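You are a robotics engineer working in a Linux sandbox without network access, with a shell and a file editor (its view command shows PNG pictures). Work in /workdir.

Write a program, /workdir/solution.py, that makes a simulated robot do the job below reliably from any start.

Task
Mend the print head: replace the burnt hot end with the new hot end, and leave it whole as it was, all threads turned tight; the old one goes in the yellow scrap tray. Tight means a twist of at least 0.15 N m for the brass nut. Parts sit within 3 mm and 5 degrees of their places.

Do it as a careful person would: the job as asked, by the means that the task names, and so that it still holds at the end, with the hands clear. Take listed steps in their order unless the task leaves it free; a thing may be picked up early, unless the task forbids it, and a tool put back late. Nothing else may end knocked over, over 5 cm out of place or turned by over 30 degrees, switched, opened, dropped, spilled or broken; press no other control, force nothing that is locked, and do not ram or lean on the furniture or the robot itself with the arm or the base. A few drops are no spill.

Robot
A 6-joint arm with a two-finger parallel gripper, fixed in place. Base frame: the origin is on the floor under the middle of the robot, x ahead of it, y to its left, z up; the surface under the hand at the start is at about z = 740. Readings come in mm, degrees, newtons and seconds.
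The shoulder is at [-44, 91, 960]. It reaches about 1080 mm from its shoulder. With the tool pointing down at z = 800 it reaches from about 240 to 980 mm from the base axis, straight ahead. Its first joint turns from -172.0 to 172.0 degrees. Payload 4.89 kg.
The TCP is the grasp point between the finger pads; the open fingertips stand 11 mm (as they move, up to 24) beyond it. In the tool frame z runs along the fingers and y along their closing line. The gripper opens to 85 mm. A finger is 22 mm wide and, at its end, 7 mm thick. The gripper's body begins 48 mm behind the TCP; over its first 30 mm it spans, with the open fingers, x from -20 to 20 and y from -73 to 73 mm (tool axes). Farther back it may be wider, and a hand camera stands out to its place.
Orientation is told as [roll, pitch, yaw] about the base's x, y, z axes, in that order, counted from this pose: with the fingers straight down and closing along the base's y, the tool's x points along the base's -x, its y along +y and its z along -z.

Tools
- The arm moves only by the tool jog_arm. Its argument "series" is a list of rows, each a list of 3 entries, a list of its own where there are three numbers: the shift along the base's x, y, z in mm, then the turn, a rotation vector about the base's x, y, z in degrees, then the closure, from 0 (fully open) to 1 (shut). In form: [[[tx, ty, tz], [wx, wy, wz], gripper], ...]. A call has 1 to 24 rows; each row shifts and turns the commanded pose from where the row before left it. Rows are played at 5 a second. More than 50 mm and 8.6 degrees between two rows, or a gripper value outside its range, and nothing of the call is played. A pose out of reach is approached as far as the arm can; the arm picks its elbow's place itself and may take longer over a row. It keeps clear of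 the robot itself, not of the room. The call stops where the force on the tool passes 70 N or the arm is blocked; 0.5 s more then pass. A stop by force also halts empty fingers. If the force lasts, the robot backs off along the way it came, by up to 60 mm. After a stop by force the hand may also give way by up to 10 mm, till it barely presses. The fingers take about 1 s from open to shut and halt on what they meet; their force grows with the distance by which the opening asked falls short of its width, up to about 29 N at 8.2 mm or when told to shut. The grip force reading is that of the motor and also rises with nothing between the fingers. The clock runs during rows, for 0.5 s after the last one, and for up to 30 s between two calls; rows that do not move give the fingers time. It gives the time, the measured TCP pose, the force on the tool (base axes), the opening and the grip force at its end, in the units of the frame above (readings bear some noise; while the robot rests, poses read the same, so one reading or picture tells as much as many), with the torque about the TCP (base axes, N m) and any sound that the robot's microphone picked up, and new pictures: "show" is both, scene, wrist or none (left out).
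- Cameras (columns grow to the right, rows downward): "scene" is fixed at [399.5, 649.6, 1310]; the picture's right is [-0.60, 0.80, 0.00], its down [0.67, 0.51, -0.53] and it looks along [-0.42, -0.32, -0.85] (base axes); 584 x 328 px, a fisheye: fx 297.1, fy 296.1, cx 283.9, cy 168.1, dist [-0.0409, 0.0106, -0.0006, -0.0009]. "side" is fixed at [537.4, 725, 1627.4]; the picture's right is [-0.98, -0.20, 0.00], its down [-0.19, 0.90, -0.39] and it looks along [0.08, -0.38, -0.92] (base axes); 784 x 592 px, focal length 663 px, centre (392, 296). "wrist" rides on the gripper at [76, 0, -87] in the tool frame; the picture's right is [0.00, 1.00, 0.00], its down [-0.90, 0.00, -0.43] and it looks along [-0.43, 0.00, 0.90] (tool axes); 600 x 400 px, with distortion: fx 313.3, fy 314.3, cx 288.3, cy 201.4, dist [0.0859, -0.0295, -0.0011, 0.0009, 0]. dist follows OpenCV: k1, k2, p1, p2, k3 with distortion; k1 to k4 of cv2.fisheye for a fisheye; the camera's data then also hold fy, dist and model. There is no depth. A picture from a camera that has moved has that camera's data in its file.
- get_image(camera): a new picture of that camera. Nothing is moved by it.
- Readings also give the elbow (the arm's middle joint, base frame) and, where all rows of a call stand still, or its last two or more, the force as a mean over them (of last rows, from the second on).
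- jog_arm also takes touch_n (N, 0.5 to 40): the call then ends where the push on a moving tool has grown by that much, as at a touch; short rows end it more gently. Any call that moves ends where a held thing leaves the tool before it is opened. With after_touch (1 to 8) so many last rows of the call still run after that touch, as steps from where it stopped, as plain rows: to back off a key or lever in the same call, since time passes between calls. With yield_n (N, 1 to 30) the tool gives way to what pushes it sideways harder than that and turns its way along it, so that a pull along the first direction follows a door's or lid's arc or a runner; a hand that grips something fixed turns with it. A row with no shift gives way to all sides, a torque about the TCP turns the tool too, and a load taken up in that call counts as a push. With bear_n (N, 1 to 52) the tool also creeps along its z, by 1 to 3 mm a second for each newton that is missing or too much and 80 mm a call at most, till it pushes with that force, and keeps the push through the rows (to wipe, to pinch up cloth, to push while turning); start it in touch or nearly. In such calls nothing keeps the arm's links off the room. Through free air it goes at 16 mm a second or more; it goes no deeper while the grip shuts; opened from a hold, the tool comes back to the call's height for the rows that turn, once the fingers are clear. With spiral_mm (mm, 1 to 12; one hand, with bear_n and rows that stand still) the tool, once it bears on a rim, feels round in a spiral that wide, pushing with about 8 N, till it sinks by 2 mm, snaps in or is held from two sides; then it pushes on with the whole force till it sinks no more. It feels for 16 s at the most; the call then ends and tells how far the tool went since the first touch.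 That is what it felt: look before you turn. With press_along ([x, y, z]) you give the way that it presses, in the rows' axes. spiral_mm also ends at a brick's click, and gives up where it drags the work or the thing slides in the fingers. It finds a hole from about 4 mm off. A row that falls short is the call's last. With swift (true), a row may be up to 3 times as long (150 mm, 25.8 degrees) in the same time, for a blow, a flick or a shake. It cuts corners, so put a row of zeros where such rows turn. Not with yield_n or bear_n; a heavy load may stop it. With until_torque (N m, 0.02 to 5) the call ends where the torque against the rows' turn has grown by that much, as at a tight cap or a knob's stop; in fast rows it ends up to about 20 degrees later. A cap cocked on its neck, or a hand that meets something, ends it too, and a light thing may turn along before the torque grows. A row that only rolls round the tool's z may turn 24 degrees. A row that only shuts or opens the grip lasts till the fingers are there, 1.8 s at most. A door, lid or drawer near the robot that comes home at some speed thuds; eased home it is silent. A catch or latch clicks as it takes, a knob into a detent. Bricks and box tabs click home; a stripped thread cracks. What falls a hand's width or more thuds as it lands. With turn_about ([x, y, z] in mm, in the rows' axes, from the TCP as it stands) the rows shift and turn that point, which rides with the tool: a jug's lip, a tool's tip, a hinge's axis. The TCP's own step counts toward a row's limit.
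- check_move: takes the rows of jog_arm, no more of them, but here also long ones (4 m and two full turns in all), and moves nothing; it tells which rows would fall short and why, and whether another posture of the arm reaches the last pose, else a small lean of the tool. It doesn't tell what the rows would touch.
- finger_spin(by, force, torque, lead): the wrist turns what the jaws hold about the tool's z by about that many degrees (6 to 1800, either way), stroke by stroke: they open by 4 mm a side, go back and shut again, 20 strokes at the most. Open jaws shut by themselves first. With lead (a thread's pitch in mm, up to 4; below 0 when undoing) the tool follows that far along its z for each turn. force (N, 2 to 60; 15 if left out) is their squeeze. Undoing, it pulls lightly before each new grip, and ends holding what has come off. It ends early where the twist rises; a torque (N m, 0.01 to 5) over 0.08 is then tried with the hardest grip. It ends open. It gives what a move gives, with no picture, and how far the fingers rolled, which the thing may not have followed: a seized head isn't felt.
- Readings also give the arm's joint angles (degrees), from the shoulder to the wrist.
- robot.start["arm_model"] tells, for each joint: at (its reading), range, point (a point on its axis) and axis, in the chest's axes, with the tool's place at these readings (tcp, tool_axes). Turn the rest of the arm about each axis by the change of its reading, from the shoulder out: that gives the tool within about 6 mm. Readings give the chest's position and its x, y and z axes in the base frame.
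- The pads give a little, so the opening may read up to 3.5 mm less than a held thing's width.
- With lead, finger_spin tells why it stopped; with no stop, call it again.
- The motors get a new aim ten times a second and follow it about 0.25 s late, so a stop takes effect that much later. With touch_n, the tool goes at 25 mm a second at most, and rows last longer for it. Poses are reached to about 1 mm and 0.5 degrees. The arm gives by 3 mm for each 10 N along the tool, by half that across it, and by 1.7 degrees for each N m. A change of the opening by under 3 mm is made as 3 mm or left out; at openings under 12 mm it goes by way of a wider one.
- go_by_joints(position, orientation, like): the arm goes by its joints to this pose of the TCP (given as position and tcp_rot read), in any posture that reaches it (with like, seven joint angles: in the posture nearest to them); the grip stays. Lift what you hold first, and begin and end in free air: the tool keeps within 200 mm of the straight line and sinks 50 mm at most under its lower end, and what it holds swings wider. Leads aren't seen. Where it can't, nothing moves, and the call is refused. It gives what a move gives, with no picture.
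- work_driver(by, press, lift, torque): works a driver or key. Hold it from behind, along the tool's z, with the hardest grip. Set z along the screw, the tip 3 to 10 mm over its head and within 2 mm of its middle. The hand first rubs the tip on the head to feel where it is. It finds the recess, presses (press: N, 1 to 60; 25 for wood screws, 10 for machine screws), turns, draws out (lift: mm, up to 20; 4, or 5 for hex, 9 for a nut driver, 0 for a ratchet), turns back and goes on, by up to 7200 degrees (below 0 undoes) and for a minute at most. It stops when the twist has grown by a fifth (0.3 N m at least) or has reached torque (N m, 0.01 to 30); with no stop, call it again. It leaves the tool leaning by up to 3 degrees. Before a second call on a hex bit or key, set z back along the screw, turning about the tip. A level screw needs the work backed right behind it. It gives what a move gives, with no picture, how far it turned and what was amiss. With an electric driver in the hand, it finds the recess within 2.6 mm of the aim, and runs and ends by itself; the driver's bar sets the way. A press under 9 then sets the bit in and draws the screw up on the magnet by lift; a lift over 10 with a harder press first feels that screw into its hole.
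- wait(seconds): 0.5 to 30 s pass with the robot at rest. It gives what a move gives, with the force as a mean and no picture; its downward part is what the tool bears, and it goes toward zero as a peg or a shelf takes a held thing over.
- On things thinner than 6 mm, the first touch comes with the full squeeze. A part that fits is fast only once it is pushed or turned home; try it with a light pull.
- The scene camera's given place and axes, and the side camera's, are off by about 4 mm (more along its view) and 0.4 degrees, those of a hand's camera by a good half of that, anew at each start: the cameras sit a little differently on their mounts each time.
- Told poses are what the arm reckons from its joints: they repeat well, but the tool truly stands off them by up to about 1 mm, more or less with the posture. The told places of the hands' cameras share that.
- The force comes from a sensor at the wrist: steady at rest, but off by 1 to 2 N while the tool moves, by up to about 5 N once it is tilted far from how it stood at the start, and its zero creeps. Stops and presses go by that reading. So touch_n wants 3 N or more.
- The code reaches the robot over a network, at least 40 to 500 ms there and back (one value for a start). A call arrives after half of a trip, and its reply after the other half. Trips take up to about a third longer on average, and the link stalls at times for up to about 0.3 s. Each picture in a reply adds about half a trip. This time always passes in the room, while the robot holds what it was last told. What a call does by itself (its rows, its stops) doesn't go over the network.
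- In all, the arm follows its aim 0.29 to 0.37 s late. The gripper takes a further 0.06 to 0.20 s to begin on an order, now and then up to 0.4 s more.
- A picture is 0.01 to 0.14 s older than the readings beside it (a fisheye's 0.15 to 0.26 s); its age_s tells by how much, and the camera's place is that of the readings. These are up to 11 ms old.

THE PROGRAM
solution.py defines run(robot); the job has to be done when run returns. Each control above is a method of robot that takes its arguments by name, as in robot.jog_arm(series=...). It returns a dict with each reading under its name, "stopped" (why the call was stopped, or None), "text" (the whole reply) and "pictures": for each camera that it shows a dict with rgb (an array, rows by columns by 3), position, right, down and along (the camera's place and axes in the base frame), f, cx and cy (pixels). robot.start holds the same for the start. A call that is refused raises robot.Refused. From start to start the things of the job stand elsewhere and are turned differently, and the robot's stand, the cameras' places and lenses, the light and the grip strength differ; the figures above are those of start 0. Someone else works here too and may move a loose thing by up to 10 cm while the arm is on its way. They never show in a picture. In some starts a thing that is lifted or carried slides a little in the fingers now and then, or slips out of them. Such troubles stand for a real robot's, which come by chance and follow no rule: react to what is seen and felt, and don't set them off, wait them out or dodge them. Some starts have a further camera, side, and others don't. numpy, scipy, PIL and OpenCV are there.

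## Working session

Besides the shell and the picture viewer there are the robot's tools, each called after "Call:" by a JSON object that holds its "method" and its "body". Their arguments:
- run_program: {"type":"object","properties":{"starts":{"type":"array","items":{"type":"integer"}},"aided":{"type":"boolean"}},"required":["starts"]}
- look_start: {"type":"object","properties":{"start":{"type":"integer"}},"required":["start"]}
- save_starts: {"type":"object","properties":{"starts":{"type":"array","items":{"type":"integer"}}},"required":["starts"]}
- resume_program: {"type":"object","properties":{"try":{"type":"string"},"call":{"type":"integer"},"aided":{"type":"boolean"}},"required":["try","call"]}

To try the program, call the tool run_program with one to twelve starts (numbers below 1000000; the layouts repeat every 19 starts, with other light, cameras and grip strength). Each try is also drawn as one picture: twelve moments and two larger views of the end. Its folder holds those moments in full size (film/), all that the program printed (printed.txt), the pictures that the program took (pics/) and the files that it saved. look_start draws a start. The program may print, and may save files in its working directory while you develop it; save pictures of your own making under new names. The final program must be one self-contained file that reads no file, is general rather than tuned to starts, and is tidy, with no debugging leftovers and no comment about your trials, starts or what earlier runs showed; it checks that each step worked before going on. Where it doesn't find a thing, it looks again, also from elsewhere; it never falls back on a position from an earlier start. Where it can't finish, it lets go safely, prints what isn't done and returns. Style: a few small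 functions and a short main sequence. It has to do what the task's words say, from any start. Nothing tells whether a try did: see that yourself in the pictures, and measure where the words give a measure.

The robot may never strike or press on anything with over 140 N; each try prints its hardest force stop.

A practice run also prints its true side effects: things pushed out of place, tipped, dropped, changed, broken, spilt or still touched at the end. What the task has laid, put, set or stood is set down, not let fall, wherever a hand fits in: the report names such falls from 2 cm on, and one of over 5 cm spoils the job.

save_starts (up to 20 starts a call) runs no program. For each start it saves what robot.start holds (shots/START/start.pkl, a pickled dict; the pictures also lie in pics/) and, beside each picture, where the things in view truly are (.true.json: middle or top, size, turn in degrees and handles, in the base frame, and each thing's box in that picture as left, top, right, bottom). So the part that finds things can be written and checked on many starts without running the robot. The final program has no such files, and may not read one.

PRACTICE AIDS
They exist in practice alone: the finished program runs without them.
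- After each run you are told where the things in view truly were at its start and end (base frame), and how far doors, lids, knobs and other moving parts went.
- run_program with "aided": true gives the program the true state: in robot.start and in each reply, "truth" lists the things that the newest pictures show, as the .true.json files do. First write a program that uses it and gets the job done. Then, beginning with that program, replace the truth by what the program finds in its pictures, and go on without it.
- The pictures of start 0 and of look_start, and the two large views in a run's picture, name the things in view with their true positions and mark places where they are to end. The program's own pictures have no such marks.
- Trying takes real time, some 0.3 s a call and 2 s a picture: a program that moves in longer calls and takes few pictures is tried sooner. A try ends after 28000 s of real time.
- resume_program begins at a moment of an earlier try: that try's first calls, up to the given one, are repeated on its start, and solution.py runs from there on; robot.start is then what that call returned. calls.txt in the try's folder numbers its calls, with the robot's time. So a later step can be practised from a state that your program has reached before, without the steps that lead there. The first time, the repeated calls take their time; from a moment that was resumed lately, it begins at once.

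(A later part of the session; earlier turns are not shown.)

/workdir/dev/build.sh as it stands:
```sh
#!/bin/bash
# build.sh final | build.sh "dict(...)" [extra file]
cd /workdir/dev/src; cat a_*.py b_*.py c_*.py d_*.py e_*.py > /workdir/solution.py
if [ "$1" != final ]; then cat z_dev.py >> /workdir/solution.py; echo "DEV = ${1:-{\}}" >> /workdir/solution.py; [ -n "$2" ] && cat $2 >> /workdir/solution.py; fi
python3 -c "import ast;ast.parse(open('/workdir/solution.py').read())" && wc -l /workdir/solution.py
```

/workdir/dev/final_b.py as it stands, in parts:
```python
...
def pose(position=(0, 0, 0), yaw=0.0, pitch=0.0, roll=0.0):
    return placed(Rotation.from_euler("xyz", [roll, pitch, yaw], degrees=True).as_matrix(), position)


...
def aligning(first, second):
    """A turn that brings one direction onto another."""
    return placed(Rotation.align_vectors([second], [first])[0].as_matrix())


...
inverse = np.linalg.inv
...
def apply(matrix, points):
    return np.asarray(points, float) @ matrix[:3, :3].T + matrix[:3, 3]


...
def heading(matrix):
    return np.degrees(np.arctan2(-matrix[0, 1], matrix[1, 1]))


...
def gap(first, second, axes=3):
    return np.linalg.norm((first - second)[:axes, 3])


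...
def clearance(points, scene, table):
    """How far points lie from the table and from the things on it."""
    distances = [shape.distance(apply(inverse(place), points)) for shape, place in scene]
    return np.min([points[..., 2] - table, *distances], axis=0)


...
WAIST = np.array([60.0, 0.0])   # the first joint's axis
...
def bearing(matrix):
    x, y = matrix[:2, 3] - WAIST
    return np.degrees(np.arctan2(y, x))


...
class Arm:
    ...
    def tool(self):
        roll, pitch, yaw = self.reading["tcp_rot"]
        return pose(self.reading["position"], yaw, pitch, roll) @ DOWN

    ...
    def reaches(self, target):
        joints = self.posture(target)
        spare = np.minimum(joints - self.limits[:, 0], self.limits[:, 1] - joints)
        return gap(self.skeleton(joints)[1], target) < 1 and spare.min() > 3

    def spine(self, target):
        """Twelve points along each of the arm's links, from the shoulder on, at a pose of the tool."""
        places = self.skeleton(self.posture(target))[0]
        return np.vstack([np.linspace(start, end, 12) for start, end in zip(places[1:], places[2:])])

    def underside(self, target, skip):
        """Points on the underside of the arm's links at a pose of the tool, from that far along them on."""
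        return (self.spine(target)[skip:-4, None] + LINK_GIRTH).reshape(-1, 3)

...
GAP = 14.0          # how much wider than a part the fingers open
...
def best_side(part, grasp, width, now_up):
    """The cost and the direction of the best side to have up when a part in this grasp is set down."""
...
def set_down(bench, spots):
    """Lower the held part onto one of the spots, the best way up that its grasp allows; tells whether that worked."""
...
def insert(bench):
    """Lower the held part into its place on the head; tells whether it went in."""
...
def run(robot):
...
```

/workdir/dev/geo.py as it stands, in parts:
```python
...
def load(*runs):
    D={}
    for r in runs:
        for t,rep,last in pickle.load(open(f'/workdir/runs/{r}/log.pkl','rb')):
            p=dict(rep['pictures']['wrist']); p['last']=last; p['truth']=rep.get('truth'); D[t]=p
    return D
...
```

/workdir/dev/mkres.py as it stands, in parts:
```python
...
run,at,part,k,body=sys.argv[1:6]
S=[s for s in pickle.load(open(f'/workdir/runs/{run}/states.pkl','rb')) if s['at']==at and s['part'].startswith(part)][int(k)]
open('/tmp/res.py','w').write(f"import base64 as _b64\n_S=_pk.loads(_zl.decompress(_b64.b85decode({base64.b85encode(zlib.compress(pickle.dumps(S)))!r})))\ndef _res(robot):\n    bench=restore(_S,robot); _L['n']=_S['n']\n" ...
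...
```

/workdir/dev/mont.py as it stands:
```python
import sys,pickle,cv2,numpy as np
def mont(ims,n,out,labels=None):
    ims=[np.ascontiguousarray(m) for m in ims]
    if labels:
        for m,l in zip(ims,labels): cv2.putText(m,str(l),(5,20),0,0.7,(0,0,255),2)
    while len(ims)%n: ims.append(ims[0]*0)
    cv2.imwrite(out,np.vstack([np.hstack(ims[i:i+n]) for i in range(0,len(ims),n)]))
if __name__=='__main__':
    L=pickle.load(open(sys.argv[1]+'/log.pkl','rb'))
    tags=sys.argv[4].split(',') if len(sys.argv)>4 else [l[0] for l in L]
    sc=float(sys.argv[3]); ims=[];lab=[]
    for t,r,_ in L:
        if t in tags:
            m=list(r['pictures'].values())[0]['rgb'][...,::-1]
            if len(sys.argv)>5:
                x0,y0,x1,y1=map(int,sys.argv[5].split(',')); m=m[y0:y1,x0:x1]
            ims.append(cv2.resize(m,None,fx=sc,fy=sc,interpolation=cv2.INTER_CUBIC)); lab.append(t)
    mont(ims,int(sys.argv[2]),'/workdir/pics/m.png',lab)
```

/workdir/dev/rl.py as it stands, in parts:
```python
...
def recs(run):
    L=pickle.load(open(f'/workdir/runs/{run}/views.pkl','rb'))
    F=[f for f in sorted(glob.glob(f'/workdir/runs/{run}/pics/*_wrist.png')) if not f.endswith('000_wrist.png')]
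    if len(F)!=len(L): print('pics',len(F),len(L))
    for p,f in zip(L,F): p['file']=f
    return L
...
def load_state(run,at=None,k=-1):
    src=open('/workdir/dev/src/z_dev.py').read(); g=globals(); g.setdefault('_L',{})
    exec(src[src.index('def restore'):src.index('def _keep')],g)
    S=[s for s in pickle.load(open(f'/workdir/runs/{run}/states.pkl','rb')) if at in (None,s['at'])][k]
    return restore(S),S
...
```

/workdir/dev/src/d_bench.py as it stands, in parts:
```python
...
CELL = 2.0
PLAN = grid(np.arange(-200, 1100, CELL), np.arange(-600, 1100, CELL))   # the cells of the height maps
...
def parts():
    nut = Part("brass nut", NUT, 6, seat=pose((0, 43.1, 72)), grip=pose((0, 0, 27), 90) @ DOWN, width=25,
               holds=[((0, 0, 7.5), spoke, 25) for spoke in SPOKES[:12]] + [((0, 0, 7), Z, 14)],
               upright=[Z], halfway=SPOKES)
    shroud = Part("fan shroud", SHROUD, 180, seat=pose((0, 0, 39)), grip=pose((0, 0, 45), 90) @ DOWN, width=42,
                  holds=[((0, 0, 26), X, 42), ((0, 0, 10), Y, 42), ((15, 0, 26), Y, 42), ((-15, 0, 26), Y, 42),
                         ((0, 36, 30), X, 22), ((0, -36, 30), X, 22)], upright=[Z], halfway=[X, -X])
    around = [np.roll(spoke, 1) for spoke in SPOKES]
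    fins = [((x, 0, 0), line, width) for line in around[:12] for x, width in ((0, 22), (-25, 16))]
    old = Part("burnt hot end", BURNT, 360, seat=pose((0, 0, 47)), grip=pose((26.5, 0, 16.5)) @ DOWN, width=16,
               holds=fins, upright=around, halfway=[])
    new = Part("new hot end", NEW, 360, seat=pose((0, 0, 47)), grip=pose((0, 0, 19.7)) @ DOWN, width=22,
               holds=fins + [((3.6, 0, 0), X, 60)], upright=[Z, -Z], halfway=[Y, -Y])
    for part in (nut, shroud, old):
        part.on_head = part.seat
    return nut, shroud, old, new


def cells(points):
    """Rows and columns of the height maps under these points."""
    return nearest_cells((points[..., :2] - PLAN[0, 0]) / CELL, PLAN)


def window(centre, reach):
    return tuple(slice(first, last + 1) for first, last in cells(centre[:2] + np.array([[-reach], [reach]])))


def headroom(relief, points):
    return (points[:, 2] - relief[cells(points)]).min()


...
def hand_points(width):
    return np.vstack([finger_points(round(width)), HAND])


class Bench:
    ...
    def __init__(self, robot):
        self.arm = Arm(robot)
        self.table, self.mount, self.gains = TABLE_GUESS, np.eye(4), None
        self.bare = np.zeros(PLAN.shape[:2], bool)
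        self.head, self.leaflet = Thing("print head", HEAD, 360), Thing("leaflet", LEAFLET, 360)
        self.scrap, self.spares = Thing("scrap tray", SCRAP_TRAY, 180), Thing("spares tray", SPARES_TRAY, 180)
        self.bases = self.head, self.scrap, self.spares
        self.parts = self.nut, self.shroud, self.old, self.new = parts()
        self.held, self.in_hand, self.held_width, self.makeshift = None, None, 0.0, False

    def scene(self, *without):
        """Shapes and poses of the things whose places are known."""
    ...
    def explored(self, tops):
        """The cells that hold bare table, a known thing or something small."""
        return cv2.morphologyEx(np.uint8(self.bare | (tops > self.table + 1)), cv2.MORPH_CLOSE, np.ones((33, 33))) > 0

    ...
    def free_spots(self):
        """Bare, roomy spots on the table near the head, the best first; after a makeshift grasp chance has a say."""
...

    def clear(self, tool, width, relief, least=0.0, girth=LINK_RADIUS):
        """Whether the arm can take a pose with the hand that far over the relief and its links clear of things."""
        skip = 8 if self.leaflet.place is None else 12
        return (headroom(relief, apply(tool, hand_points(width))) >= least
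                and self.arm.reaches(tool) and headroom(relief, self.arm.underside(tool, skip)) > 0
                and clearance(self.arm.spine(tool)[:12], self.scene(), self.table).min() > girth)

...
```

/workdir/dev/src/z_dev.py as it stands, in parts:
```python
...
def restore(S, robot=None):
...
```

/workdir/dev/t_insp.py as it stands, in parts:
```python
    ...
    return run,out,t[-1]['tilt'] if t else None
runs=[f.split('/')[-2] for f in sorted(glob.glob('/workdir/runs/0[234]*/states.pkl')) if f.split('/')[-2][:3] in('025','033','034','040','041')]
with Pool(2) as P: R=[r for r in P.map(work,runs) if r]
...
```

```bash
cd /workdir && dev/ev 054_start5010; sed -n '/DROP/,$p' runs/054_start5010/dev.txt | cut -c1-190 | head -70; echo; grep -n -B6 -A2 MOVED runs/054_start5006/dev.txt | cut -c1-170
```

```text
== 054_start5010
42 DROP ('nut','put_aside') [432,453,827] 0.0
58 S 0 nut (459,463,754|-122 t180) q55,55 T 15 t0 err [-72,51,-71]
58   G 25 39 tilt 45 cost 235 up [0,0,0] lay 45
42 ## DROP ('brass nut', 'put_aside') [432.4, 453.9, 827.3] 0.0
43 put_aside.set_down.holding.let_go.set_width t312 [432.4, 453.9, 827.2] [0.2, -0.1, 132.2] F [0.4, 0.2, 0.9] w 38.8  
44 put_aside.set_down.holding.let_go t313 [432.5, 454.0, 857.3] [0.2, -0.1, 132.2] F [-0.3, 0.1, 0.1] w 38.8  
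45 put_aside.grab.locate t314 [432.4, 453.9, 897.5] [0.2, -0.1, 132.2] F [-0.2, -0.2, 0.1] w 38.8  
46 put_aside.grab.locate.set_width t316 [432.5, 454.0, 897.6] [0.2, -0.1, 132.2] F [-0.1, -0.6, 0.0] w 85.1  
47 put_aside.grab.locate.overviews.look_at.travel t319 [432.2, 454.1, 1000.2] [0.2, -0.1, 132.2] F [-0.4, 0.2, 0.5] w 85.1  
48 put_aside.grab.locate.overviews.look_at.travel t323 [406.8, 423.3, 1001.0] [0.1, 0.3, 50.6] F [0.7, 0.2, 0.2] w 85.1  
49 put_aside.grab.locate.overviews.look_at.look PIC
      judge print head (545.3,371.9,740.8|15 t0) q 0.52 moved 1.0 true yaw 15 t0 err [1.6, 0.6, 0.9]
      judge scrap tray (447.5,558.2,740.8|30 t0) q 0.56 moved 1.9 true yaw 30 t0 err [1.5, 0.2, 1.3]
      judge spares tray (710.9,274.1,740.8|53 t0) q 0.46 moved 7.9 true yaw 53 t0 err [7.9, -3.9, 0.8]
      hint (458.0,462.0,765.8|-0 t0) [532.0, 412.0, 819.0]
50 put_aside.grab.locate.look_at.travel t329 [483.3, 464.3, 824.5] [-0.1, -0.2, -175.9] F [-0.5, -0.3, 1.0] w 85.1  
51 put_aside.grab.locate.look_at.look PIC
52 put_aside.grab.locate.look_at.travel t331 [483.5, 464.5, 855.1] [-0.1, -0.2, -176.0] F [0.6, 0.1, -0.2] w 85.1  
53 put_aside.grab.locate.look_at.travel t335 [459.2, 436.5, 855.0] [0.0, 0.1, 94.3] F [0.4, 0.6, 0.7] w 85.1  
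54 put_aside.grab.locate.look_at.look PIC
55 put_aside.grab.locate.look_at.travel t339 [433.1, 460.5, 824.9] [-0.2, 0.2, 4.4] F [0.4, 0.5, 0.8] w 85.1  
56 put_aside.grab.locate.look_at.look PIC
57 put_aside.grab.locate.look_at.travel t343 [455.7, 486.8, 824.6] [0.0, 0.0, -86.0] F [0.1, -0.4, 1.0] w 85.1  
58 put_aside.grab.locate.look_at.look PIC
      judge print head (544.8,371.0,740.8|15 t0) q 0.29 moved 1.1 true yaw 15 t0 err [1.0, -0.3, 0.9]
      judge print head (544.7,371.2,740.8|15 t0) q 0.46 moved 0.3 true yaw 15 t0 err [0.9, 0.0, 0.9]
      judge print head (545.5,370.8,740.8|15 t0) q 0.26 moved 0.9 true yaw 15 t0 err [1.7, -0.4, 0.9]
      judge print head (544.3,371.7,740.8|15 t0) q 0.17 moved 1.5 true yaw 15 t0 err [0.5, 0.5, 0.9]
      judge scrap tray (446.8,558.8,740.8|31 t0) q 0.32 moved 0.8 true yaw 30 t0 err [0.8, 0.8, 1.3]
      judge scrap tray (445.9,559.2,740.8|30 t0) q 0.53 moved 1.0 true yaw 30 t0 err [-0.1, 1.2, 1.3]
      judge scrap tray (446.7,558.8,740.8|30 t0) q 0.52 moved 0.9 true yaw 30 t0 err [0.7, 0.8, 1.3]
      judge scrap tray (447.5,560.1,740.8|30 t0) q 0.40 moved 1.5 true yaw 30 t0 err [1.5, 2.1, 1.3]
      judge spares tray (710.9,274.1,740.8|53 t0) q 0.00 moved 0.0 true yaw 53 t0 err [7.9, -3.9, 0.8]
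      judge spares tray (710.9,274.1,740.8|53 t0) q 0.00 moved 0.0 true yaw 53 t0 err [7.9, -3.9, 0.8]
      judge spares tray (710.9,274.1,740.8|53 t0) q 0.00 moved 0.0 true yaw 53 t0 err [7.9, -3.9, 0.8]
      judge spares tray (710.9,274.1,740.8|53 t0) q 0.00 moved 0.0 true yaw 53 t0 err [7.9, -3.9, 0.8]
   ## search 0 brass nut (459.2,463.2,754.8|-122 t180) q [0.55, 0.55] true yaw 15 t0 err [-72.8, 51.2, -71.2] 6s
   ## grasp brass nut w 25 39.0 tilt 45 cost 235 up [-0.7, 0.7, 0.0] laytilt 45 1s
59 put_aside.grab.set_width t353 [455.8, 486.7, 824.7] [0.0, 0.0, -85.9] F [0.3, -0.1, 1.0] w 39.1  
60 put_aside.grab.travel t359 [446.7, 489.1, 810.9] [-28.2, 16.5, 58.4] F [0.2, -0.4, 0.8] w 39.1  
61 put_aside.grab.travel t361 [443.0, 490.3, 800.4] [0.3, 45.0, 120.9] F [-0.3, -1.2, 1.2] w 39.1  
62 put_aside.grab.settle t362 [443.8, 488.6, 788.9] [0.2, 44.9, 120.8] F [-0.2, -1.1, 1.6] w 39.1  
63 put_aside.grab.feel t365 [455.2, 471.0, 767.3] [-0.4, 45.0, 120.3] F [-0.7, -0.8, 1.2] w 39.1  
64 put_aside.grab.take_hold.set_width t367 [455.2, 471.1, 767.3] [-0.4, 45.0, 120.3] F [-0.5, -0.9, 1.4] w 24.3  
65 put_aside.grab.take_hold t370 [444.7, 488.6, 796.4] [-0.4, 45.0, 120.4] F [-0.7, -1.0, 0.0] w 24.3  
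66 withdraw.feel t380 [445.0, 488.8, 790.0] [-0.4, 45.0, 120.4] F [0.0, -0.7, 0.5] w 23.2 STOP stopped in row 5: the force on the tool changed by as much as was aske 
67 withdraw.let_go.set_width t382 [444.3, 488.2, 790.2] [-0.4, 45.0, 120.3] F [-0.1, -0.6, 0.8] w 39.1  
68 withdraw.let_go t384 [433.9, 506.9, 811.7] [-0.5, 45.0, 120.3] F [-0.4, -0.7, 1.1] w 39.1  
69 withdraw t386 [433.3, 506.5, 960.7] [-0.4, 44.9, 120.4] F [-0.1, -0.4, 1.5] w 39.1  

410-257 refit.try_fitting.set_down.holding.let_go.set_width t833 [694.4, 470.2, 854.0] [-0.2, 0.2, 59.4] F [0.7, 0.0, 0.9] w 56.3  
411-258 refit.try_fitting.set_down.holding.let_go t835 [694.2, 470.3, 884.5] [-0.2, 0.1, 59.4] F [0.2, -0.3, 1.9] w 56.3  
412-259 refit.try_fitting.grab.locate t836 [694.0, 470.2, 924.1] [-0.2, 0.1, 59.4] F [-0.2, -0.1, 1.2] w 56.3  
413-260 refit.try_fitting.grab.locate.set_width t838 [694.0, 470.3, 924.0] [-0.2, 0.2, 59.4] F [0.2, -0.1, 0.9] w 85.1  
414-261 refit.try_fitting.grab.locate.overviews.look_at.travel t841 [694.1, 470.5, 1000.8] [-0.2, 0.1, 59.4] F [-0.3, -0.8, 0.9] w 85.1  
415-262 refit.try_fitting.grab.locate.overviews.look_at.travel t843 [668.5, 454.7, 999.9] [-0.2, 0.1, 36.8] F [0.7, 0.0, 1.3] w 85.1  
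416:   ## MOVED spares tray [700.0, 324.0, 746.0] 129.0 -> [626.0, 369.0, 746.0] 168.0
417-263 refit.try_fitting.grab.locate.overviews.look_at.look PIC
418-      judge print head (652.2,519.5,740.2|1 t0) q 0.52 moved 2.3 true yaw 1 t0 err [1.0, 1.3, 0.3]
```

View /workdir/runs/054_start5010/film.png

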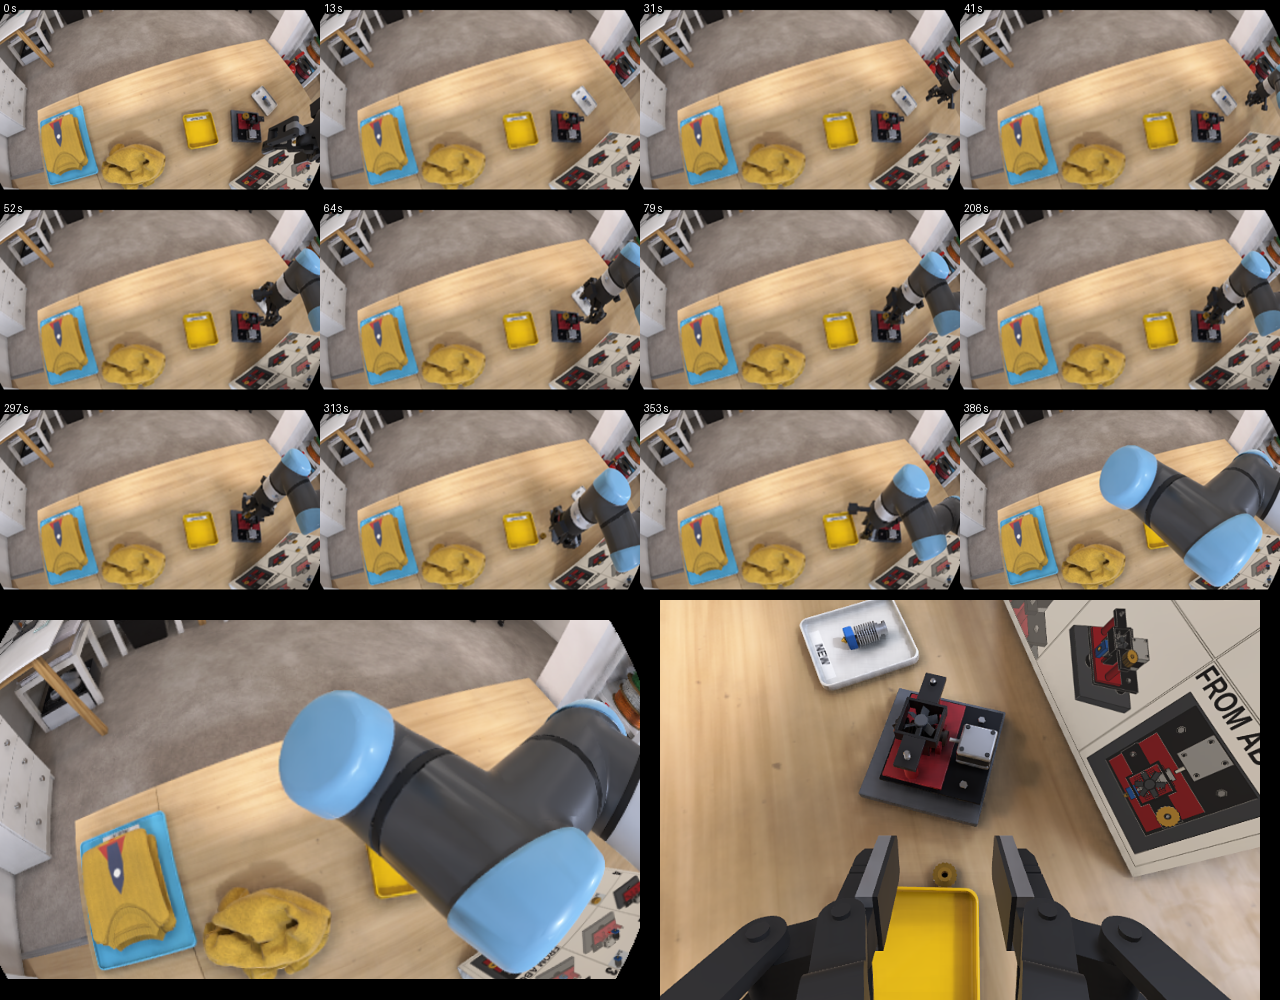

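```bash
cd /workdir/dev && cat > /tmp/r1.py <<'E'
import sys; sys.path.insert(0,'/workdir/dev')
exec(open('/workdir/dev/rl.py').read())
B,S=load_state('054_start5010','set_down',-1)
spots=list(B.free_spots()); print([s[:2,3].round().tolist() for s in spots], B.leaflet.place[:3,3], heading(B.leaflet.place))
part=B.held; grasp=inverse(B.in_hand); width=B.held_width+GAP
c,up=best_side(part,grasp,B.held_width,(B.arm.tool@B.in_hand)[2,:3]); print(c,up)
rest = aligning(up, Z) @ pose(-part.shape.centre)
rest = pose((0, 0, -apply(rest, part.shape.corners)[:, 2].min()), -heading(rest @ part.grip)) @ rest
relief=B.relief(part,2*CELL)
for spot in spots:
    o=[]
    for turn in range(-180,180,45):
        t=spot@pose(yaw=bearing(spot)+turn)@rest@grasp
        o.append((round(headroom(relief,apply(t,hand_points(width)))),int(B.arm.reaches(t)),round(headroom(relief,B.arm.underside(t,12))),round(clearance(B.arm.spine(t)[:12],B.scene(),B.table).min())))
    print(spot[:2,3],o)
tops=B.tops(part); im=np.dstack([B.bare*255,B.explored(tops)*150,np.clip(relief-740,0,255)]).astype(np.uint8)
for s in spots:
    r,c=cells(s[:3,3]); cv2.circle(im,(int(c),int(r)),5,(255,255,255),-1)
L=recs('054_start5010'); ims=[cv2.resize(cv2.imread(p['file']),(318,212)) for p in L[:8]]
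cv2.imwrite('/tmp/r1.png',np.hstack([im[::-1][:848],np.vstack([np.hstack(ims[i:i+2]) for i in range(0,8,2)])]))
E
OMP_NUM_THREADS=1 python3 /tmp/r1.py
```

```text
[[680.0, 446.0], [622.0, 544.0], [674.0, 498.0], [286.0, 516.0], [234.0, 516.0], [316.0, 464.0], [732.0, 446.0], [614.0, 596.0], [674.0, 550.0], [726.0, 498.0], [368.0, 416.0], [182.0, 496.0], [584.0, 648.0], [264.0, 464.0], [784.0, 422.0]] [446.49 242.9  740.  ] 46.75556877842233
235.4275174504658 [-0.71  0.71  0.  ]
[680. 446.] [(-71, 1, -39, 75), (-11, 1, -8, 78), (-11, 1, 64, 67), (-3, 0, -27, 12), (-3, 0, 17, -1), (-3, 0, 33, 1), (-3, 1, 54, 73), (-12, 1, -25, 71)]
[622. 544.] [(-71, 1, -21, 72), (-12, 1, -11, 75), (-3, 1, 81, 65), (-3, 0, 10, 0), (-3, 0, 41, 4), (-3, 0, 43, 0), (-3, 1, 45, 67), (-11, 1, 6, 78)]
[674. 498.] [(-64, 1, -30, 71), (-3, 1, -2, 73), (-3, 1, 77, 66), (-3, 0, -9, 6), (-3, 0, 28, 2), (-3, 0, 36, 1), (-3, 1, 54, 63), (-24, 1, -9, 73)]
[286. 516.] [(-100, 1, -220, 90), (-6, 1, -161, 110), (-24, 1, 84, 108), (-3, 1, 75, 84), (-3, 0, 89, 94), (-88, 1, 24, 110), (-3, 1, 13, 130), (-3, 1, -197, 118)]
[234. 516.] [(-33, 1, -212, 89), (-48, 1, -159, 112), (-3, 1, 85, 111), (-24, 1, 76, 89), (-77, 0, 7, 101), (-37, 1, -2, 115), (-82, 1, -118, 133), (-37, 1, -219, 122)]
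[316. 464.] [(-151, 1, -220, 87), (-50, 1, -165, 109), (-30, 1, 61, 112), (-24, 1, 67, 92), (-24, 0, 68, 89), (-3, 1, 88, 108), (-3, 1, 26, 124), (-19, 1, -208, 109)]
[732. 446.] [(-35, 1, -30, 68), (-12, 1, 36, 69), (-3, 1, 77, 60), (-3, 0, -37, 8), (-3, 0, 9, 0), (-3, 0, 28, 0), (-3, 1, 70, 56), (-12, 1, -24, 69)]
[614. 596.] [(-14, 1, -15, 70), (-3, 1, -11, 67), (-3, 1, 80, 57), (-3, 0, 23, 0), (-3, 0, 48, 5), (-3, 0, 41, -1), (-3, 1, 54, 52), (-5, 1, 17, 79)]
[674. 550.] [(-34, 1, -30, 67), (-3, 1, 0, 65), (-3, 1, 80, 51), (-3, 0, 3, 2), (-3, 0, 37, 4), (-3, 0, 42, 1), (-3, 1, 68, 46), (-24, 1, -17, 75)]
[726. 498.] [(-5, 1, -30, 65), (-11, 1, 31, 66), (-3, 1, 71, 46), (-3, 0, -18, 9), (-3, 0, 20, 1), (-3, 0, 33, 1), (-3, 1, 70, 42), (-3, 1, -17, 71)]
[368. 416.] [(-151, 0, -560, -205), (-74, 1, -163, 105), (-54, 1, 10, 107), (-63, 1, 29, 95), (-14, 0, 76, 85), (-24, 1, 88, 97), (-3, 1, -1, 113), (-64, 1, -205, 98)]
[182. 496.] [(-119, 0, -561, -206), (-107, 1, -165, 115), (-3, 1, 68, 116), (-3, 1, 92, 97), (-34, 0, 61, 113), (-146, 1, -106, 125), (-174, 1, -165, 139), (-181, 1, -225, 123)]
[584. 648.] [(-24, 1, -21, 73), (-3, 1, -9, 67), (-3, 1, 80, 45), (-3, 0, 33, 2), (-3, 0, 52, 5), (-3, 0, 40, 2), (-3, 1, 70, 54), (-24, 1, 22, 73)]
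[264. 464.] [(-191, 0, -561, -206), (-92, 1, -161, 113), (-3, 1, 46, 117), (-24, 1, 76, 98), (-3, 0, 93, 97), (-3, 1, 88, 119), (-3, 1, -104, 136), (-48, 1, -220, 118)]
[784. 422.] [(-11, 1, -25, 65), (-17, 1, 28, 68), (-3, 1, 43, 48), (-3, 0, -56, 0), (-3, 0, -4, 4), (-3, 0, 17, -1), (-3, 1, 70, 38), (-3, 1, -25, 67)]
```

View /tmp/r1.png

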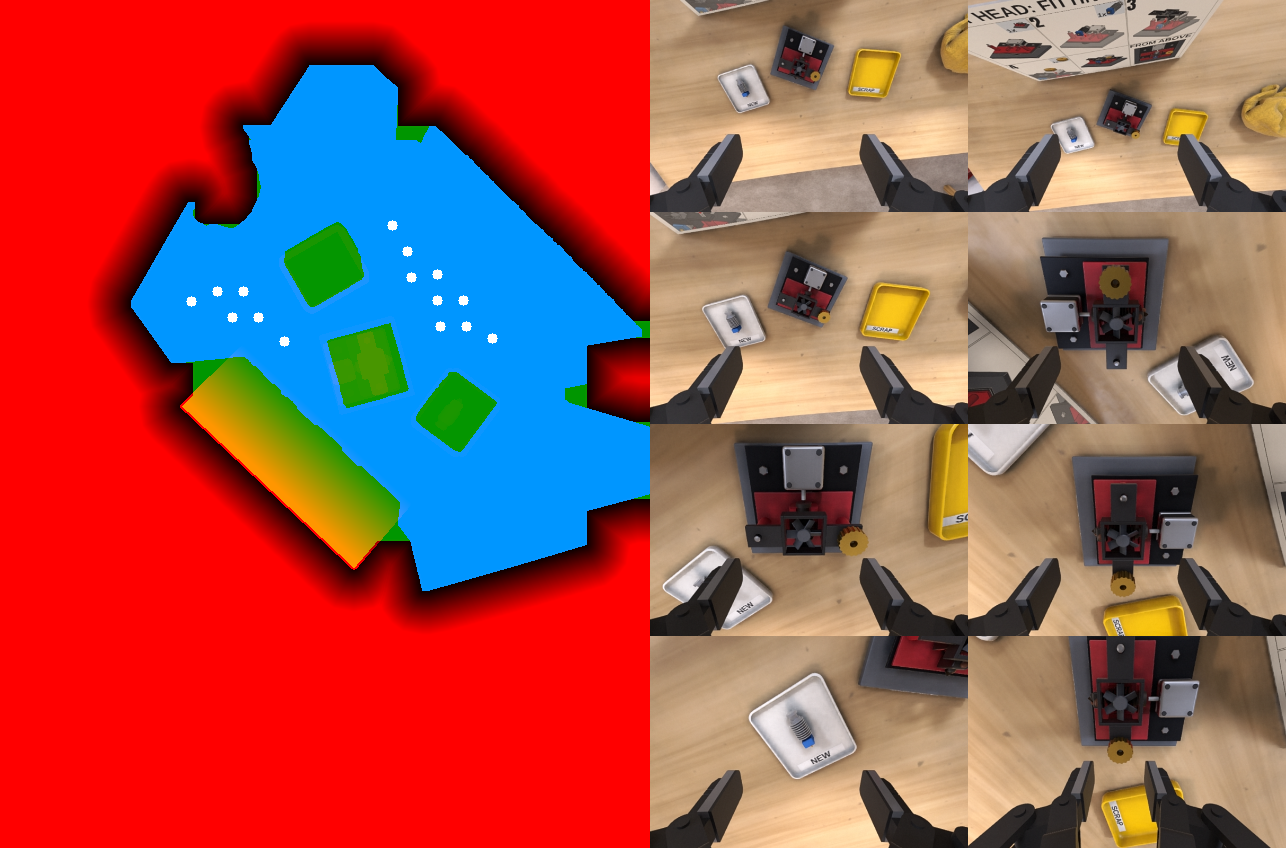

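```bash
cd /workdir/dev && cat > /tmp/r2.py <<'E'
import sys,os; sys.path.insert(0,'/workdir/dev')
exec(open('/workdir/dev/rl.py').read())
def spots_all(self,g,win=50):
    tops = self.tops(self.held, self.leaflet); explored = self.explored(tops)
    room, inland = (CELL * cv2.distanceTransform(np.uint8(area), cv2.DIST_L2, 5) for area in (explored & (tops < self.table + 1), explored))
    room[np.linalg.norm(PLAN - WAIST, axis=-1) > 850] = 0
    away = np.linalg.norm(PLAN - self.head.place[:2, 3], axis=-1)
    merit = np.minimum(room, 90) + 0.3 * np.minimum(inland, 200) - 0.2 * away + PLAN @ np.array(g)
    while room.max()>60:
        best = np.unravel_index(np.where(room > 60, merit, -np.inf).argmax(), room.shape)
        yield pose((*PLAN[best], self.table)); room[window(PLAN[best], win)] = 0
def first_ok(B,g):
    part=B.held; grasp=inverse(B.in_hand); width=B.held_width+GAP
    c,up=best_side(part,grasp,B.held_width,(B.arm.tool@B.in_hand)[2,:3])
    rest = aligning(up, Z) @ pose(-part.shape.centre)
    rest = pose((0, 0, -apply(rest, part.shape.corners)[:, 2].min()), -heading(rest @ part.grip)) @ rest
    relief=B.relief(part,2*CELL); sp=list(spots_all(B,g))
    for k,spot in enumerate(sp):
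        if any(B.clear(spot@pose(yaw=bearing(spot)+t)@rest@grasp,width,relief,-8) for t in range(-165,181,15)): return k,len(sp)
    return -1,len(sp)
if __name__=='__main__':
    B,S=load_state('054_start5010','set_down',-1)
    for g in ((0,0),(.06,.06),(.12,.12),(.12,0),(.12,-.12),(0,.12),(-.12,-.12)):
        t0=time.process_time(); print(g,first_ok(B,g),round(time.process_time()-t0,1))
E
OMP_NUM_THREADS=1 python3 /tmp/r2.py
```

```text
(0, 0) (11, 43) 3.6
(0.06, 0.06) (14, 44) 4.5
(0.12, 0.12) (8, 47) 1.4
(0.12, 0) (23, 44) 3.2
(0.12, -0.12) (20, 42) 2.8
(0, 0.12) (11, 46) 2.2
(-0.12, -0.12) (1, 42) 0.3
```

```bash
cd /workdir/dev && cat > /tmp/r3.py <<'E'
import sys,os; sys.path.insert(0,'/workdir/dev')
src=open('/tmp/r2.py').read(); exec(src[:src.index('def first_ok')])
from multiprocessing import Pool
def one(run):
    out=[]
    ST=pickle.load(open(f'/workdir/runs/{run}/states.pkl','rb')) or []
    try: load_state(run,None,0)
    except Exception: return out
    for S in ST:
        if S['at']!='set_down' or not S.get('makeshift') or S['held'] in (None,'burnt hot end'): continue
        B=restore(S)
        if B.leaflet.place is None: continue
        part=B.held; grasp=inverse(B.in_hand); width=B.held_width+GAP
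        c,up=best_side(part,grasp,B.held_width,(B.arm.tool@B.in_hand)[2,:3])
        rest = aligning(up, Z) @ pose(-part.shape.centre)
        rest = pose((0, 0, -apply(rest, part.shape.corners)[:, 2].min()), -heading(rest @ part.grip)) @ rest
        relief=B.relief(part,2*CELL); sp=list(spots_all(B,(0,0))); ok=[]
        for spot in sorted(sp,key=lambda s:gap(s,B.head.place,2)):
            if any(B.clear(spot@pose(yaw=bearing(spot)+t)@rest@grasp,width,relief,-8) for t in range(-165,181,15)):
                ok.append(round(gap(spot,B.head.place,2)))
                if len(ok)==3: break
        out.append((run,S['n'],part.name,ok))
    return out
runs=sorted(os.path.basename(d) for d in glob.glob('/workdir/runs/0[3-5]*') if os.path.exists(d+'/states.pkl'))
with Pool(2) as P: R=sum(P.map(one,runs,1),[])
print(len(R),'layouts',sorted({int(r[0].split('start')[1])%19 for r in R}))
for r in sorted(R,key=lambda r:-(r[3]+[999]*3)[2])[:12]: print(r)
E
OMP_NUM_THREADS=1 timeout 570 python3 /tmp/r3.py
```

```text
100 layouts [0, 1, 2, 3, 4, 5, 6, 7, 9, 10, 12, 13, 14, 15, 16, 17, 18]
('034_start72', 231, 'new hot end', [177, 322, 342])
('034_start74', 128, 'fan shroud', [292, 336, 339])
('034_start74', 234, 'fan shroud', [139, 331, 337])
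('054_start5012', 298, 'brass nut', [299, 321, 337])
('054_start5006', 160, 'new hot end', [192, 319, 336])
('051_start310', 162, 'new hot end', [221, 262, 320])
('034_start72', 66, 'brass nut', [277, 316, 319])
('034_start70', 68, 'brass nut', [182, 248, 297])
('034_start70', 288, 'fan shroud', [175, 237, 286])
('034_start70', 311, 'fan shroud', [175, 238, 286])
('034_start70', 265, 'fan shroud', [176, 239, 285])
('034_start71', 157, 'fan shroud', [145, 161, 284])
```

```bash
cd /workdir/dev && python3 - <<'E'
p='src/d_bench.py'; s=open(p).read()
a=s.index("        room[np.linalg.norm(PLAN - WAIST, axis=-1) > 850] = 0"); b=s.index('    def clear(self, tool')
new='''        away = np.linalg.norm(PLAN - self.head.place[:2, 3], axis=-1)
        room[(away > 360) | (np.linalg.norm(PLAN - WAIST, axis=-1) > 850)] = 0
        merit = np.minimum(room, 90) + 0.3 * np.minimum(inland, 200) - 0.2 * away
        merit += self.makeshift * PLAN @ np.random.uniform(-0.12, 0.12, 2)
        while room.max() > 60:
            best = np.unravel_index(np.where(room > 60, merit, -np.inf).argmax(), room.shape)
            yield pose((*PLAN[best], self.table))
            room[window(PLAN[best], 50)] = 0

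'''
open(p,'w').write(s[:a]+new+s[b:])
E
cat > /tmp/r4.py <<'E'
import sys,os; sys.path.insert(0,'/workdir/dev')
exec(open('/workdir/dev/rl.py').read())
from multiprocessing import Pool
class Done(Exception): pass
def one(run):
    out=[]
    ST=pickle.load(open(f'/workdir/runs/{run}/states.pkl','rb')) or []
    try: load_state(run,None,0)
    except Exception: return out
    for S in ST:
        if S['at']!='set_down' or S['held'] in (None,'burnt hot end'): continue
        if not S.get('makeshift') and run[:3] not in ('051','054','041'): continue
        B=restore(S)
        if B.leaflet.place is None: continue
        def travel(t): raise Done(t)
        B.travel=travel; t0=time.process_time(); sp=list(B.free_spots())
        try: set_down(B,iter(sp))
        except Done as d: r=round(gap(d.args[0],B.head.place,2))
        except Failure as f: r=-1
        out.append((run,S['n'],S['held'],bool(S.get('makeshift')),len(sp),r,round(time.process_time()-t0,1)))
    return out
runs=sorted(os.path.basename(d) for d in glob.glob('/workdir/runs/0[3-5]*') if os.path.exists(d+'/states.pkl'))
with Pool(2) as P: R=sum(P.map(one,runs,1),[])
print(len(R),'layouts',len({int(r[0].split('start')[1])%19 for r in R}),'failed',[r for r in R if r[5]<0])
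print('spots',min(r[4] for r in R),max(r[4] for r in R),'cpu',np.percentile([r[6] for r in R],[50,90,100]))
for m in (False,True): print(m,np.percentile([r[5] for r in R if r[3]==m],[0,50,90,100]))
E
OMP_NUM_THREADS=1 timeout 570 python3 /tmp/r4.py
```

```text
168 layouts 19 failed []
spots 6 32 cpu [ 0.2   2.53 10.3 ]
False [143.  171.  300.4 352. ]
True [119.  197.5 335.2 379. ]
```

```bash
cd /workdir && dev/build.sh "dict(drop=0.5, most=1, parts='brass fan burnt new', seed=21)"
```

```text
1555 /workdir/solution.py
```

Call:
{"method": "run_program", "body": {"starts": [5010,5016,5003,5015,5005,5008,5011,5014], "aided": true}}

```text
start 5010: the program ran to its end; ended at 1395 s after 437 calls; force stops 0; side effects: none; picture: runs/055_start5010/film.png
truly, at the start (base frame, mm): spare print head middle [532.0, 368.0, 780.0], turned 105.0 degrees; new hot end middle [699.0, 271.0, 755.0], turned 143.0 degrees; fan shroud middle [543.0, 371.0, 795.0], turned 105.0 degrees; brass nut middle [532.0, 412.0, 819.0], turned 105.0 degrees; burnt hot end middle [547.0, 372.0, 787.0], turned 105.0 degrees; yellow scrap tray top [446.0, 558.0, 744.0], turned 120.0 degrees; leaflet middle [376.0, 172.0, 873.0], turned 137.0 degrees; yellow scrap tray middle [446.0, 558.0, 752.0], turned 120.0 degrees; yellow t-shirt middle [231.0, 729.0, 771.0], its own corners (two of the hem, then the upper outer ends) [[188.0, 725.0, 742.0], [236.0, 758.0, 741.0], [269.0, 812.0, 741.0], [223.0, 669.0, 741.0]], the middle of its top edge [282.0, 757.0, 762.0], 20% lying open
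truly, at the end (base frame, mm): spare print head middle [532.0, 368.0, 780.0], turned 105.0 degrees; new hot end middle [547.0, 373.0, 787.0], turned 106.0 degrees; fan shroud middle [543.0, 371.0, 795.0], turned 105.0 degrees; brass nut middle [532.0, 412.0, 819.0], turned -72.0 degrees; burnt hot end middle [447.0, 557.0, 755.0], turned 145.0 degrees; yellow scrap tray top [446.0, 558.0, 744.0], turned 120.0 degrees; spares tray middle [703.0, 278.0, 746.0], turned 143.0 degrees; leaflet middle [376.0, 172.0, 873.0], turned 137.0 degrees; yellow scrap tray middle [446.0, 558.0, 752.0], turned 120.0 degrees
t 1394 cpu 165 pics 106 drop@39 drop@91 drop@140 drop@187 drop@288 drop@332

start 5016: the program ran to its end; ended at 866 s after 212 calls; force stops 0; side effects: none; picture: runs/055_start5016/film.png
truly, at the start (base frame, mm): spare print head middle [563.0, 331.0, 780.0], turned 109.0 degrees; new hot end middle [740.0, 220.0, 755.0], turned 137.0 degrees; fan shroud middle [575.0, 335.0, 795.0], turned 109.0 degrees; brass nut middle [561.0, 375.0, 819.0], turned 109.0 degrees; burnt hot end middle [578.0, 336.0, 787.0], turned 109.0 degrees; yellow scrap tray top [471.0, 534.0, 744.0], turned 130.0 degrees; leaflet middle [398.0, 182.0, 873.0], turned 136.0 degrees
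truly, at the end (base frame, mm): spare print head middle [563.0, 331.0, 780.0], turned 109.0 degrees; new hot end middle [578.0, 336.0, 787.0], turned 109.0 degrees; fan shroud middle [574.0, 335.0, 795.0], turned 108.0 degrees; brass nut middle [561.0, 375.0, 819.0], turned -72.0 degrees; burnt hot end middle [486.0, 519.0, 755.0], turned -71.0 degrees; yellow scrap tray top [471.0, 534.0, 744.0], turned 130.0 degrees; leaflet middle [398.0, 182.0, 873.0], turned 136.0 degrees; spares tray middle [746.0, 226.0, 746.0], turned 137.0 degrees; yellow scrap tray middle [471.0, 534.0, 752.0], turned 130.0 degrees
t 865 cpu 48 pics 53 drop@38 drop@104 drop@131 spiral new

start 5003: the program ran to its end; ended at 1181 s after 401 calls; force stops 0; side effects: none; picture: runs/055_start5003/film.png
truly, at the start (base frame, mm): spare print head middle [636.0, 499.0, 780.0], turned 134.0 degrees; new hot end middle [747.0, 307.0, 755.0], turned 137.0 degrees; fan shroud middle [644.0, 508.0, 795.0], turned 134.0 degrees; brass nut middle [615.0, 539.0, 819.0], turned 134.0 degrees; burnt hot end middle [647.0, 510.0, 787.0], turned 134.0 degrees; yellow scrap tray top [473.0, 588.0, 744.0], turned 154.0 degrees; leaflet middle [407.0, 210.0, 873.0], turned 135.0 degrees; spares tray middle [752.0, 313.0, 746.0], turned 137.0 degrees; yellow scrap tray middle [473.0, 588.0, 752.0], turned 154.0 degrees
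truly, at the end (base frame, mm): spare print head middle [635.0, 499.0, 780.0], turned 134.0 degrees; new hot end middle [647.0, 511.0, 787.0], turned -46.0 degrees; fan shroud middle [644.0, 508.0, 795.0], turned 134.0 degrees; brass nut middle [614.0, 539.0, 819.0], turned -147.0 degrees; burnt hot end middle [484.0, 548.0, 755.0], turned -56.0 degrees; yellow scrap tray top [473.0, 588.0, 744.0], turned 154.0 degrees; yellow scrap tray middle [473.0, 588.0, 752.0], turned 154.0 degrees; spares tray middle [752.0, 312.0, 746.0], turned 137.0 degrees; leaflet middle [407.0, 210.0, 873.0], turned 135.0 degrees
t 1181 cpu 110 pics 95 drop@57 drop@101 drop@142 drop@216 drop@319

start 5015: the program ran to its end; ended at 1312 s after 421 calls; force stops 0; side effects: none; picture: runs/055_start5015/film.png
truly, at the start (base frame, mm): spare print head middle [608.0, 509.0, 780.0], turned 160.0 degrees; new hot end middle [650.0, 290.0, 755.0], turned 144.0 degrees; fan shroud middle [612.0, 520.0, 795.0], turned 160.0 degrees; brass nut middle [571.0, 535.0, 819.0], turned 160.0 degrees; burnt hot end middle [613.0, 524.0, 787.0], turned 160.0 degrees; yellow scrap tray top [401.0, 574.0, 744.0], turned 140.0 degrees; leaflet middle [363.0, 237.0, 873.0], turned 132.0 degrees; spares tray middle [655.0, 297.0, 746.0], turned 144.0 degrees
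truly, at the end (base frame, mm): spare print head middle [608.0, 509.0, 780.0], turned 160.0 degrees; new hot end middle [613.0, 524.0, 787.0], turned 161.0 degrees; fan shroud middle [612.0, 520.0, 795.0], turned 161.0 degrees; brass nut middle [571.0, 534.0, 819.0], turned 162.0 degrees; burnt hot end middle [401.0, 573.0, 755.0], turned 148.0 degrees; yellow scrap tray top [401.0, 574.0, 744.0], turned 140.0 degrees; yellow scrap tray middle [401.0, 574.0, 752.0], turned 140.0 degrees; spares tray middle [655.0, 297.0, 746.0], turned 144.0 degrees; leaflet middle [363.0, 237.0, 873.0], turned 132.0 degrees
t 1312 cpu 129 pics 100 drop@40 drop@93 drop@143 drop@243 drop@340

start 5005: the program ran to its end; ended at 1309 s after 384 calls; force stops 0; side effects: none; picture: runs/055_start5005/film.png
truly, at the start (base frame, mm): spare print head middle [630.0, 387.0, 780.0], turned 172.0 degrees; new hot end middle [825.0, 308.0, 755.0], turned 157.0 degrees; fan shroud middle [631.0, 399.0, 795.0], turned 172.0 degrees; brass nut middle [589.0, 405.0, 819.0], turned 172.0 degrees; burnt hot end middle [632.0, 403.0, 787.0], turned 172.0 degrees; yellow scrap tray top [534.0, 560.0, 744.0], turned 124.0 degrees; leaflet middle [478.0, 237.0, 873.0], turned 135.0 degrees
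truly, at the end (base frame, mm): spare print head middle [630.0, 387.0, 780.0], turned 172.0 degrees; new hot end middle [631.0, 403.0, 787.0], turned 172.0 degrees; fan shroud middle [631.0, 399.0, 795.0], turned -7.0 degrees; brass nut middle [588.0, 405.0, 819.0], turned -22.0 degrees; burnt hot end middle [532.0, 563.0, 755.0], turned -40.0 degrees; yellow scrap tray top [532.0, 564.0, 744.0], turned 122.0 degrees; leaflet middle [478.0, 237.0, 873.0], turned 135.0 degrees; yellow scrap tray middle [532.0, 564.0, 752.0], turned 122.0 degrees; spares tray middle [828.0, 315.0, 746.0], turned 157.0 degrees
t 1308 cpu 108 pics 90 drop@67 moved yellow scrap tray@68 drop@124 drop@169 drop@302

start 5008: the program ran to its end; ended at 905 s after 271 calls; force stops 0; side effects: none; picture: runs/055_start5008/film.png
truly, at the start (base frame, mm): spare print head middle [692.0, 630.0, 780.0], turned 136.0 degrees; new hot end middle [722.0, 421.0, 755.0], turned 142.0 degrees; fan shroud middle [701.0, 639.0, 795.0], turned 136.0 degrees; brass nut middle [670.0, 669.0, 819.0], turned 136.0 degrees; burnt hot end middle [703.0, 642.0, 787.0], turned 136.0 degrees; yellow scrap tray top [491.0, 724.0, 744.0], turned 122.0 degrees; leaflet middle [417.0, 372.0, 873.0], turned 139.0 degrees
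truly, at the end (base frame, mm): spare print head middle [690.0, 629.0, 780.0], turned 135.0 degrees; new hot end middle [701.0, 641.0, 787.0], turned 135.0 degrees; fan shroud middle [698.0, 638.0, 795.0], turned 135.0 degrees; brass nut middle [668.0, 668.0, 819.0], turned 15.0 degrees; burnt hot end middle [491.0, 723.0, 755.0], turned 149.0 degrees; yellow scrap tray top [491.0, 724.0, 744.0], turned 122.0 degrees; spares tray middle [727.0, 428.0, 746.0], turned 142.0 degrees; yellow scrap tray middle [491.0, 724.0, 752.0], turned 122.0 degrees; leaflet middle [417.0, 372.0, 873.0], turned 139.0 degrees
t 904 cpu 47 pics 64 drop@41 drop@82 drop@124 spiral fan drop@217 caught

start 5011: the program ran to its end; ended at 1073 s after 348 calls; force stops 0; side effects: none; picture: runs/055_start5011/film.png
truly, at the start (base frame, mm): spare print head middle [560.0, 420.0, 780.0], turned 118.0 degrees; new hot end middle [740.0, 287.0, 755.0], turned 153.0 degrees; fan shroud middle [571.0, 426.0, 795.0], turned 118.0 degrees; brass nut middle [551.0, 464.0, 819.0], turned 118.0 degrees; burnt hot end middle [574.0, 428.0, 787.0], turned 118.0 degrees; yellow scrap tray top [448.0, 564.0, 744.0], turned 153.0 degrees; leaflet middle [396.0, 255.0, 873.0], turned 136.0 degrees
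truly, at the end (base frame, mm): spare print head middle [560.0, 420.0, 780.0], turned 118.0 degrees; new hot end middle [574.0, 428.0, 787.0], turned -62.0 degrees; fan shroud middle [570.0, 426.0, 795.0], turned 118.0 degrees; brass nut middle [550.0, 464.0, 819.0], turned -71.0 degrees; burnt hot end middle [458.0, 536.0, 755.0], turned -58.0 degrees; yellow scrap tray top [448.0, 564.0, 744.0], turned 153.0 degrees; leaflet middle [396.0, 255.0, 873.0], turned 136.0 degrees; yellow scrap tray middle [448.0, 564.0, 752.0], turned 153.0 degrees; spares tray middle [744.0, 294.0, 746.0], turned 153.0 degrees
t 1073 cpu 84 pics 85 drop@60 drop@101 drop@127 spiral new drop@220

start 5014: the program ran to its end; ended at 730 s after 182 calls; force stops 0; side effects: none; picture: runs/055_start5014/film.png
truly, at the start (base frame, mm): spare print head middle [610.0, 428.0, 780.0], turned 149.0 degrees; new hot end middle [782.0, 332.0, 755.0], turned 141.0 degrees; fan shroud middle [616.0, 438.0, 795.0], turned 149.0 degrees; brass nut middle [579.0, 460.0, 819.0], turned 149.0 degrees; burnt hot end middle [618.0, 442.0, 787.0], turned 149.0 degrees; yellow scrap tray top [489.0, 603.0, 744.0], turned 145.0 degrees; leaflet middle [461.0, 269.0, 873.0], turned 141.0 degrees; spares tray middle [787.0, 338.0, 746.0], turned 141.0 degrees
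truly, at the end (base frame, mm): spare print head middle [610.0, 428.0, 780.0], turned 149.0 degrees; new hot end middle [618.0, 442.0, 787.0], turned 150.0 degrees; fan shroud middle [616.0, 438.0, 795.0], turned 150.0 degrees; brass nut middle [579.0, 460.0, 819.0], turned -61.0 degrees; burnt hot end middle [486.0, 572.0, 755.0], turned -40.0 degrees; yellow scrap tray top [486.0, 599.0, 744.0], turned 145.0 degrees; leaflet middle [461.0, 269.0, 873.0], turned 141.0 degrees; spares tray middle [787.0, 338.0, 746.0], turned 141.0 degrees; yellow scrap tray middle [486.0, 599.0, 752.0], turned 145.0 degrees
t 730 cpu 28 pics 44 drop@77 moved yellow scrap tray@84 drop@119
```

```bash
cd /workdir && dev/build.sh final && cp solution.py dev/final_c.py && awk 'length>120' solution.py | wc -l && diff dev/final_b.py solution.py; grep -c -E "DEV|_Spy|pickle|truth" solution.py
```

```text
1437 /workdir/solution.py
0
849d848
<         room[np.linalg.norm(PLAN - WAIST, axis=-1) > 850] = 0
850a850
>         room[(away > 360) | (np.linalg.norm(PLAN - WAIST, axis=-1) > 850)] = 0
853c853
<         for _ in range(15):
---
>         while room.max() > 60:
855,857c855,856
<             if room[best] > 60:
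<                 yield pose((*PLAN[best], self.table))
<                 room[window(PLAN[best], 50)] = 0
---
>             yield pose((*PLAN[best], self.table))
>             room[window(PLAN[best], 50)] = 0
960c959
<         """Spots at which a picture shows something of the part's colours that the known things do not explain."""
---
>         """Spots at which a picture shows the part's colour unexplained; lone patches near its last place first."""
962,964c961,965
<         points = np.dstack([PLAN[area], tops[area] + 8])
<         clues = Evidence(view, part.shape, self.scene(part), self.table).at(points, part.shape.colours[0])
<         clues = gaussian_filter(np.maximum(clues, 0) * self.explored(tops)[area], (5 + part.shape.radius / 5) / CELL)
---
>         points, blur = np.dstack([PLAN[area], tops[area] + 8]), (5 + part.shape.radius / 5) / CELL
>         clues = Evidence(view, part.shape, self.scene(part), self.table).at(points, part.shape.colours[0]).clip(0)
>         patches = gaussian_filter(clues * self.explored(tops)[area], blur)
>         away = np.linalg.norm(PLAN[area] - part.place[:2, 3], axis=-1)
>         merit = np.where(patches > 0.15, patches - 2 * gaussian_filter(clues, 4 * blur) - away / 1000, -np.inf)
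966,967c967,968
<             best = np.unravel_index(clues.argmax(), clues.shape)
<             if clues[best] > 0.15:
---
>             best = np.unravel_index(merit.argmax(), merit.shape)
>             if np.isfinite(merit[best]):
969c970
<                 clues[near] = 0
---
>                 merit[near] = -np.inf
0
```

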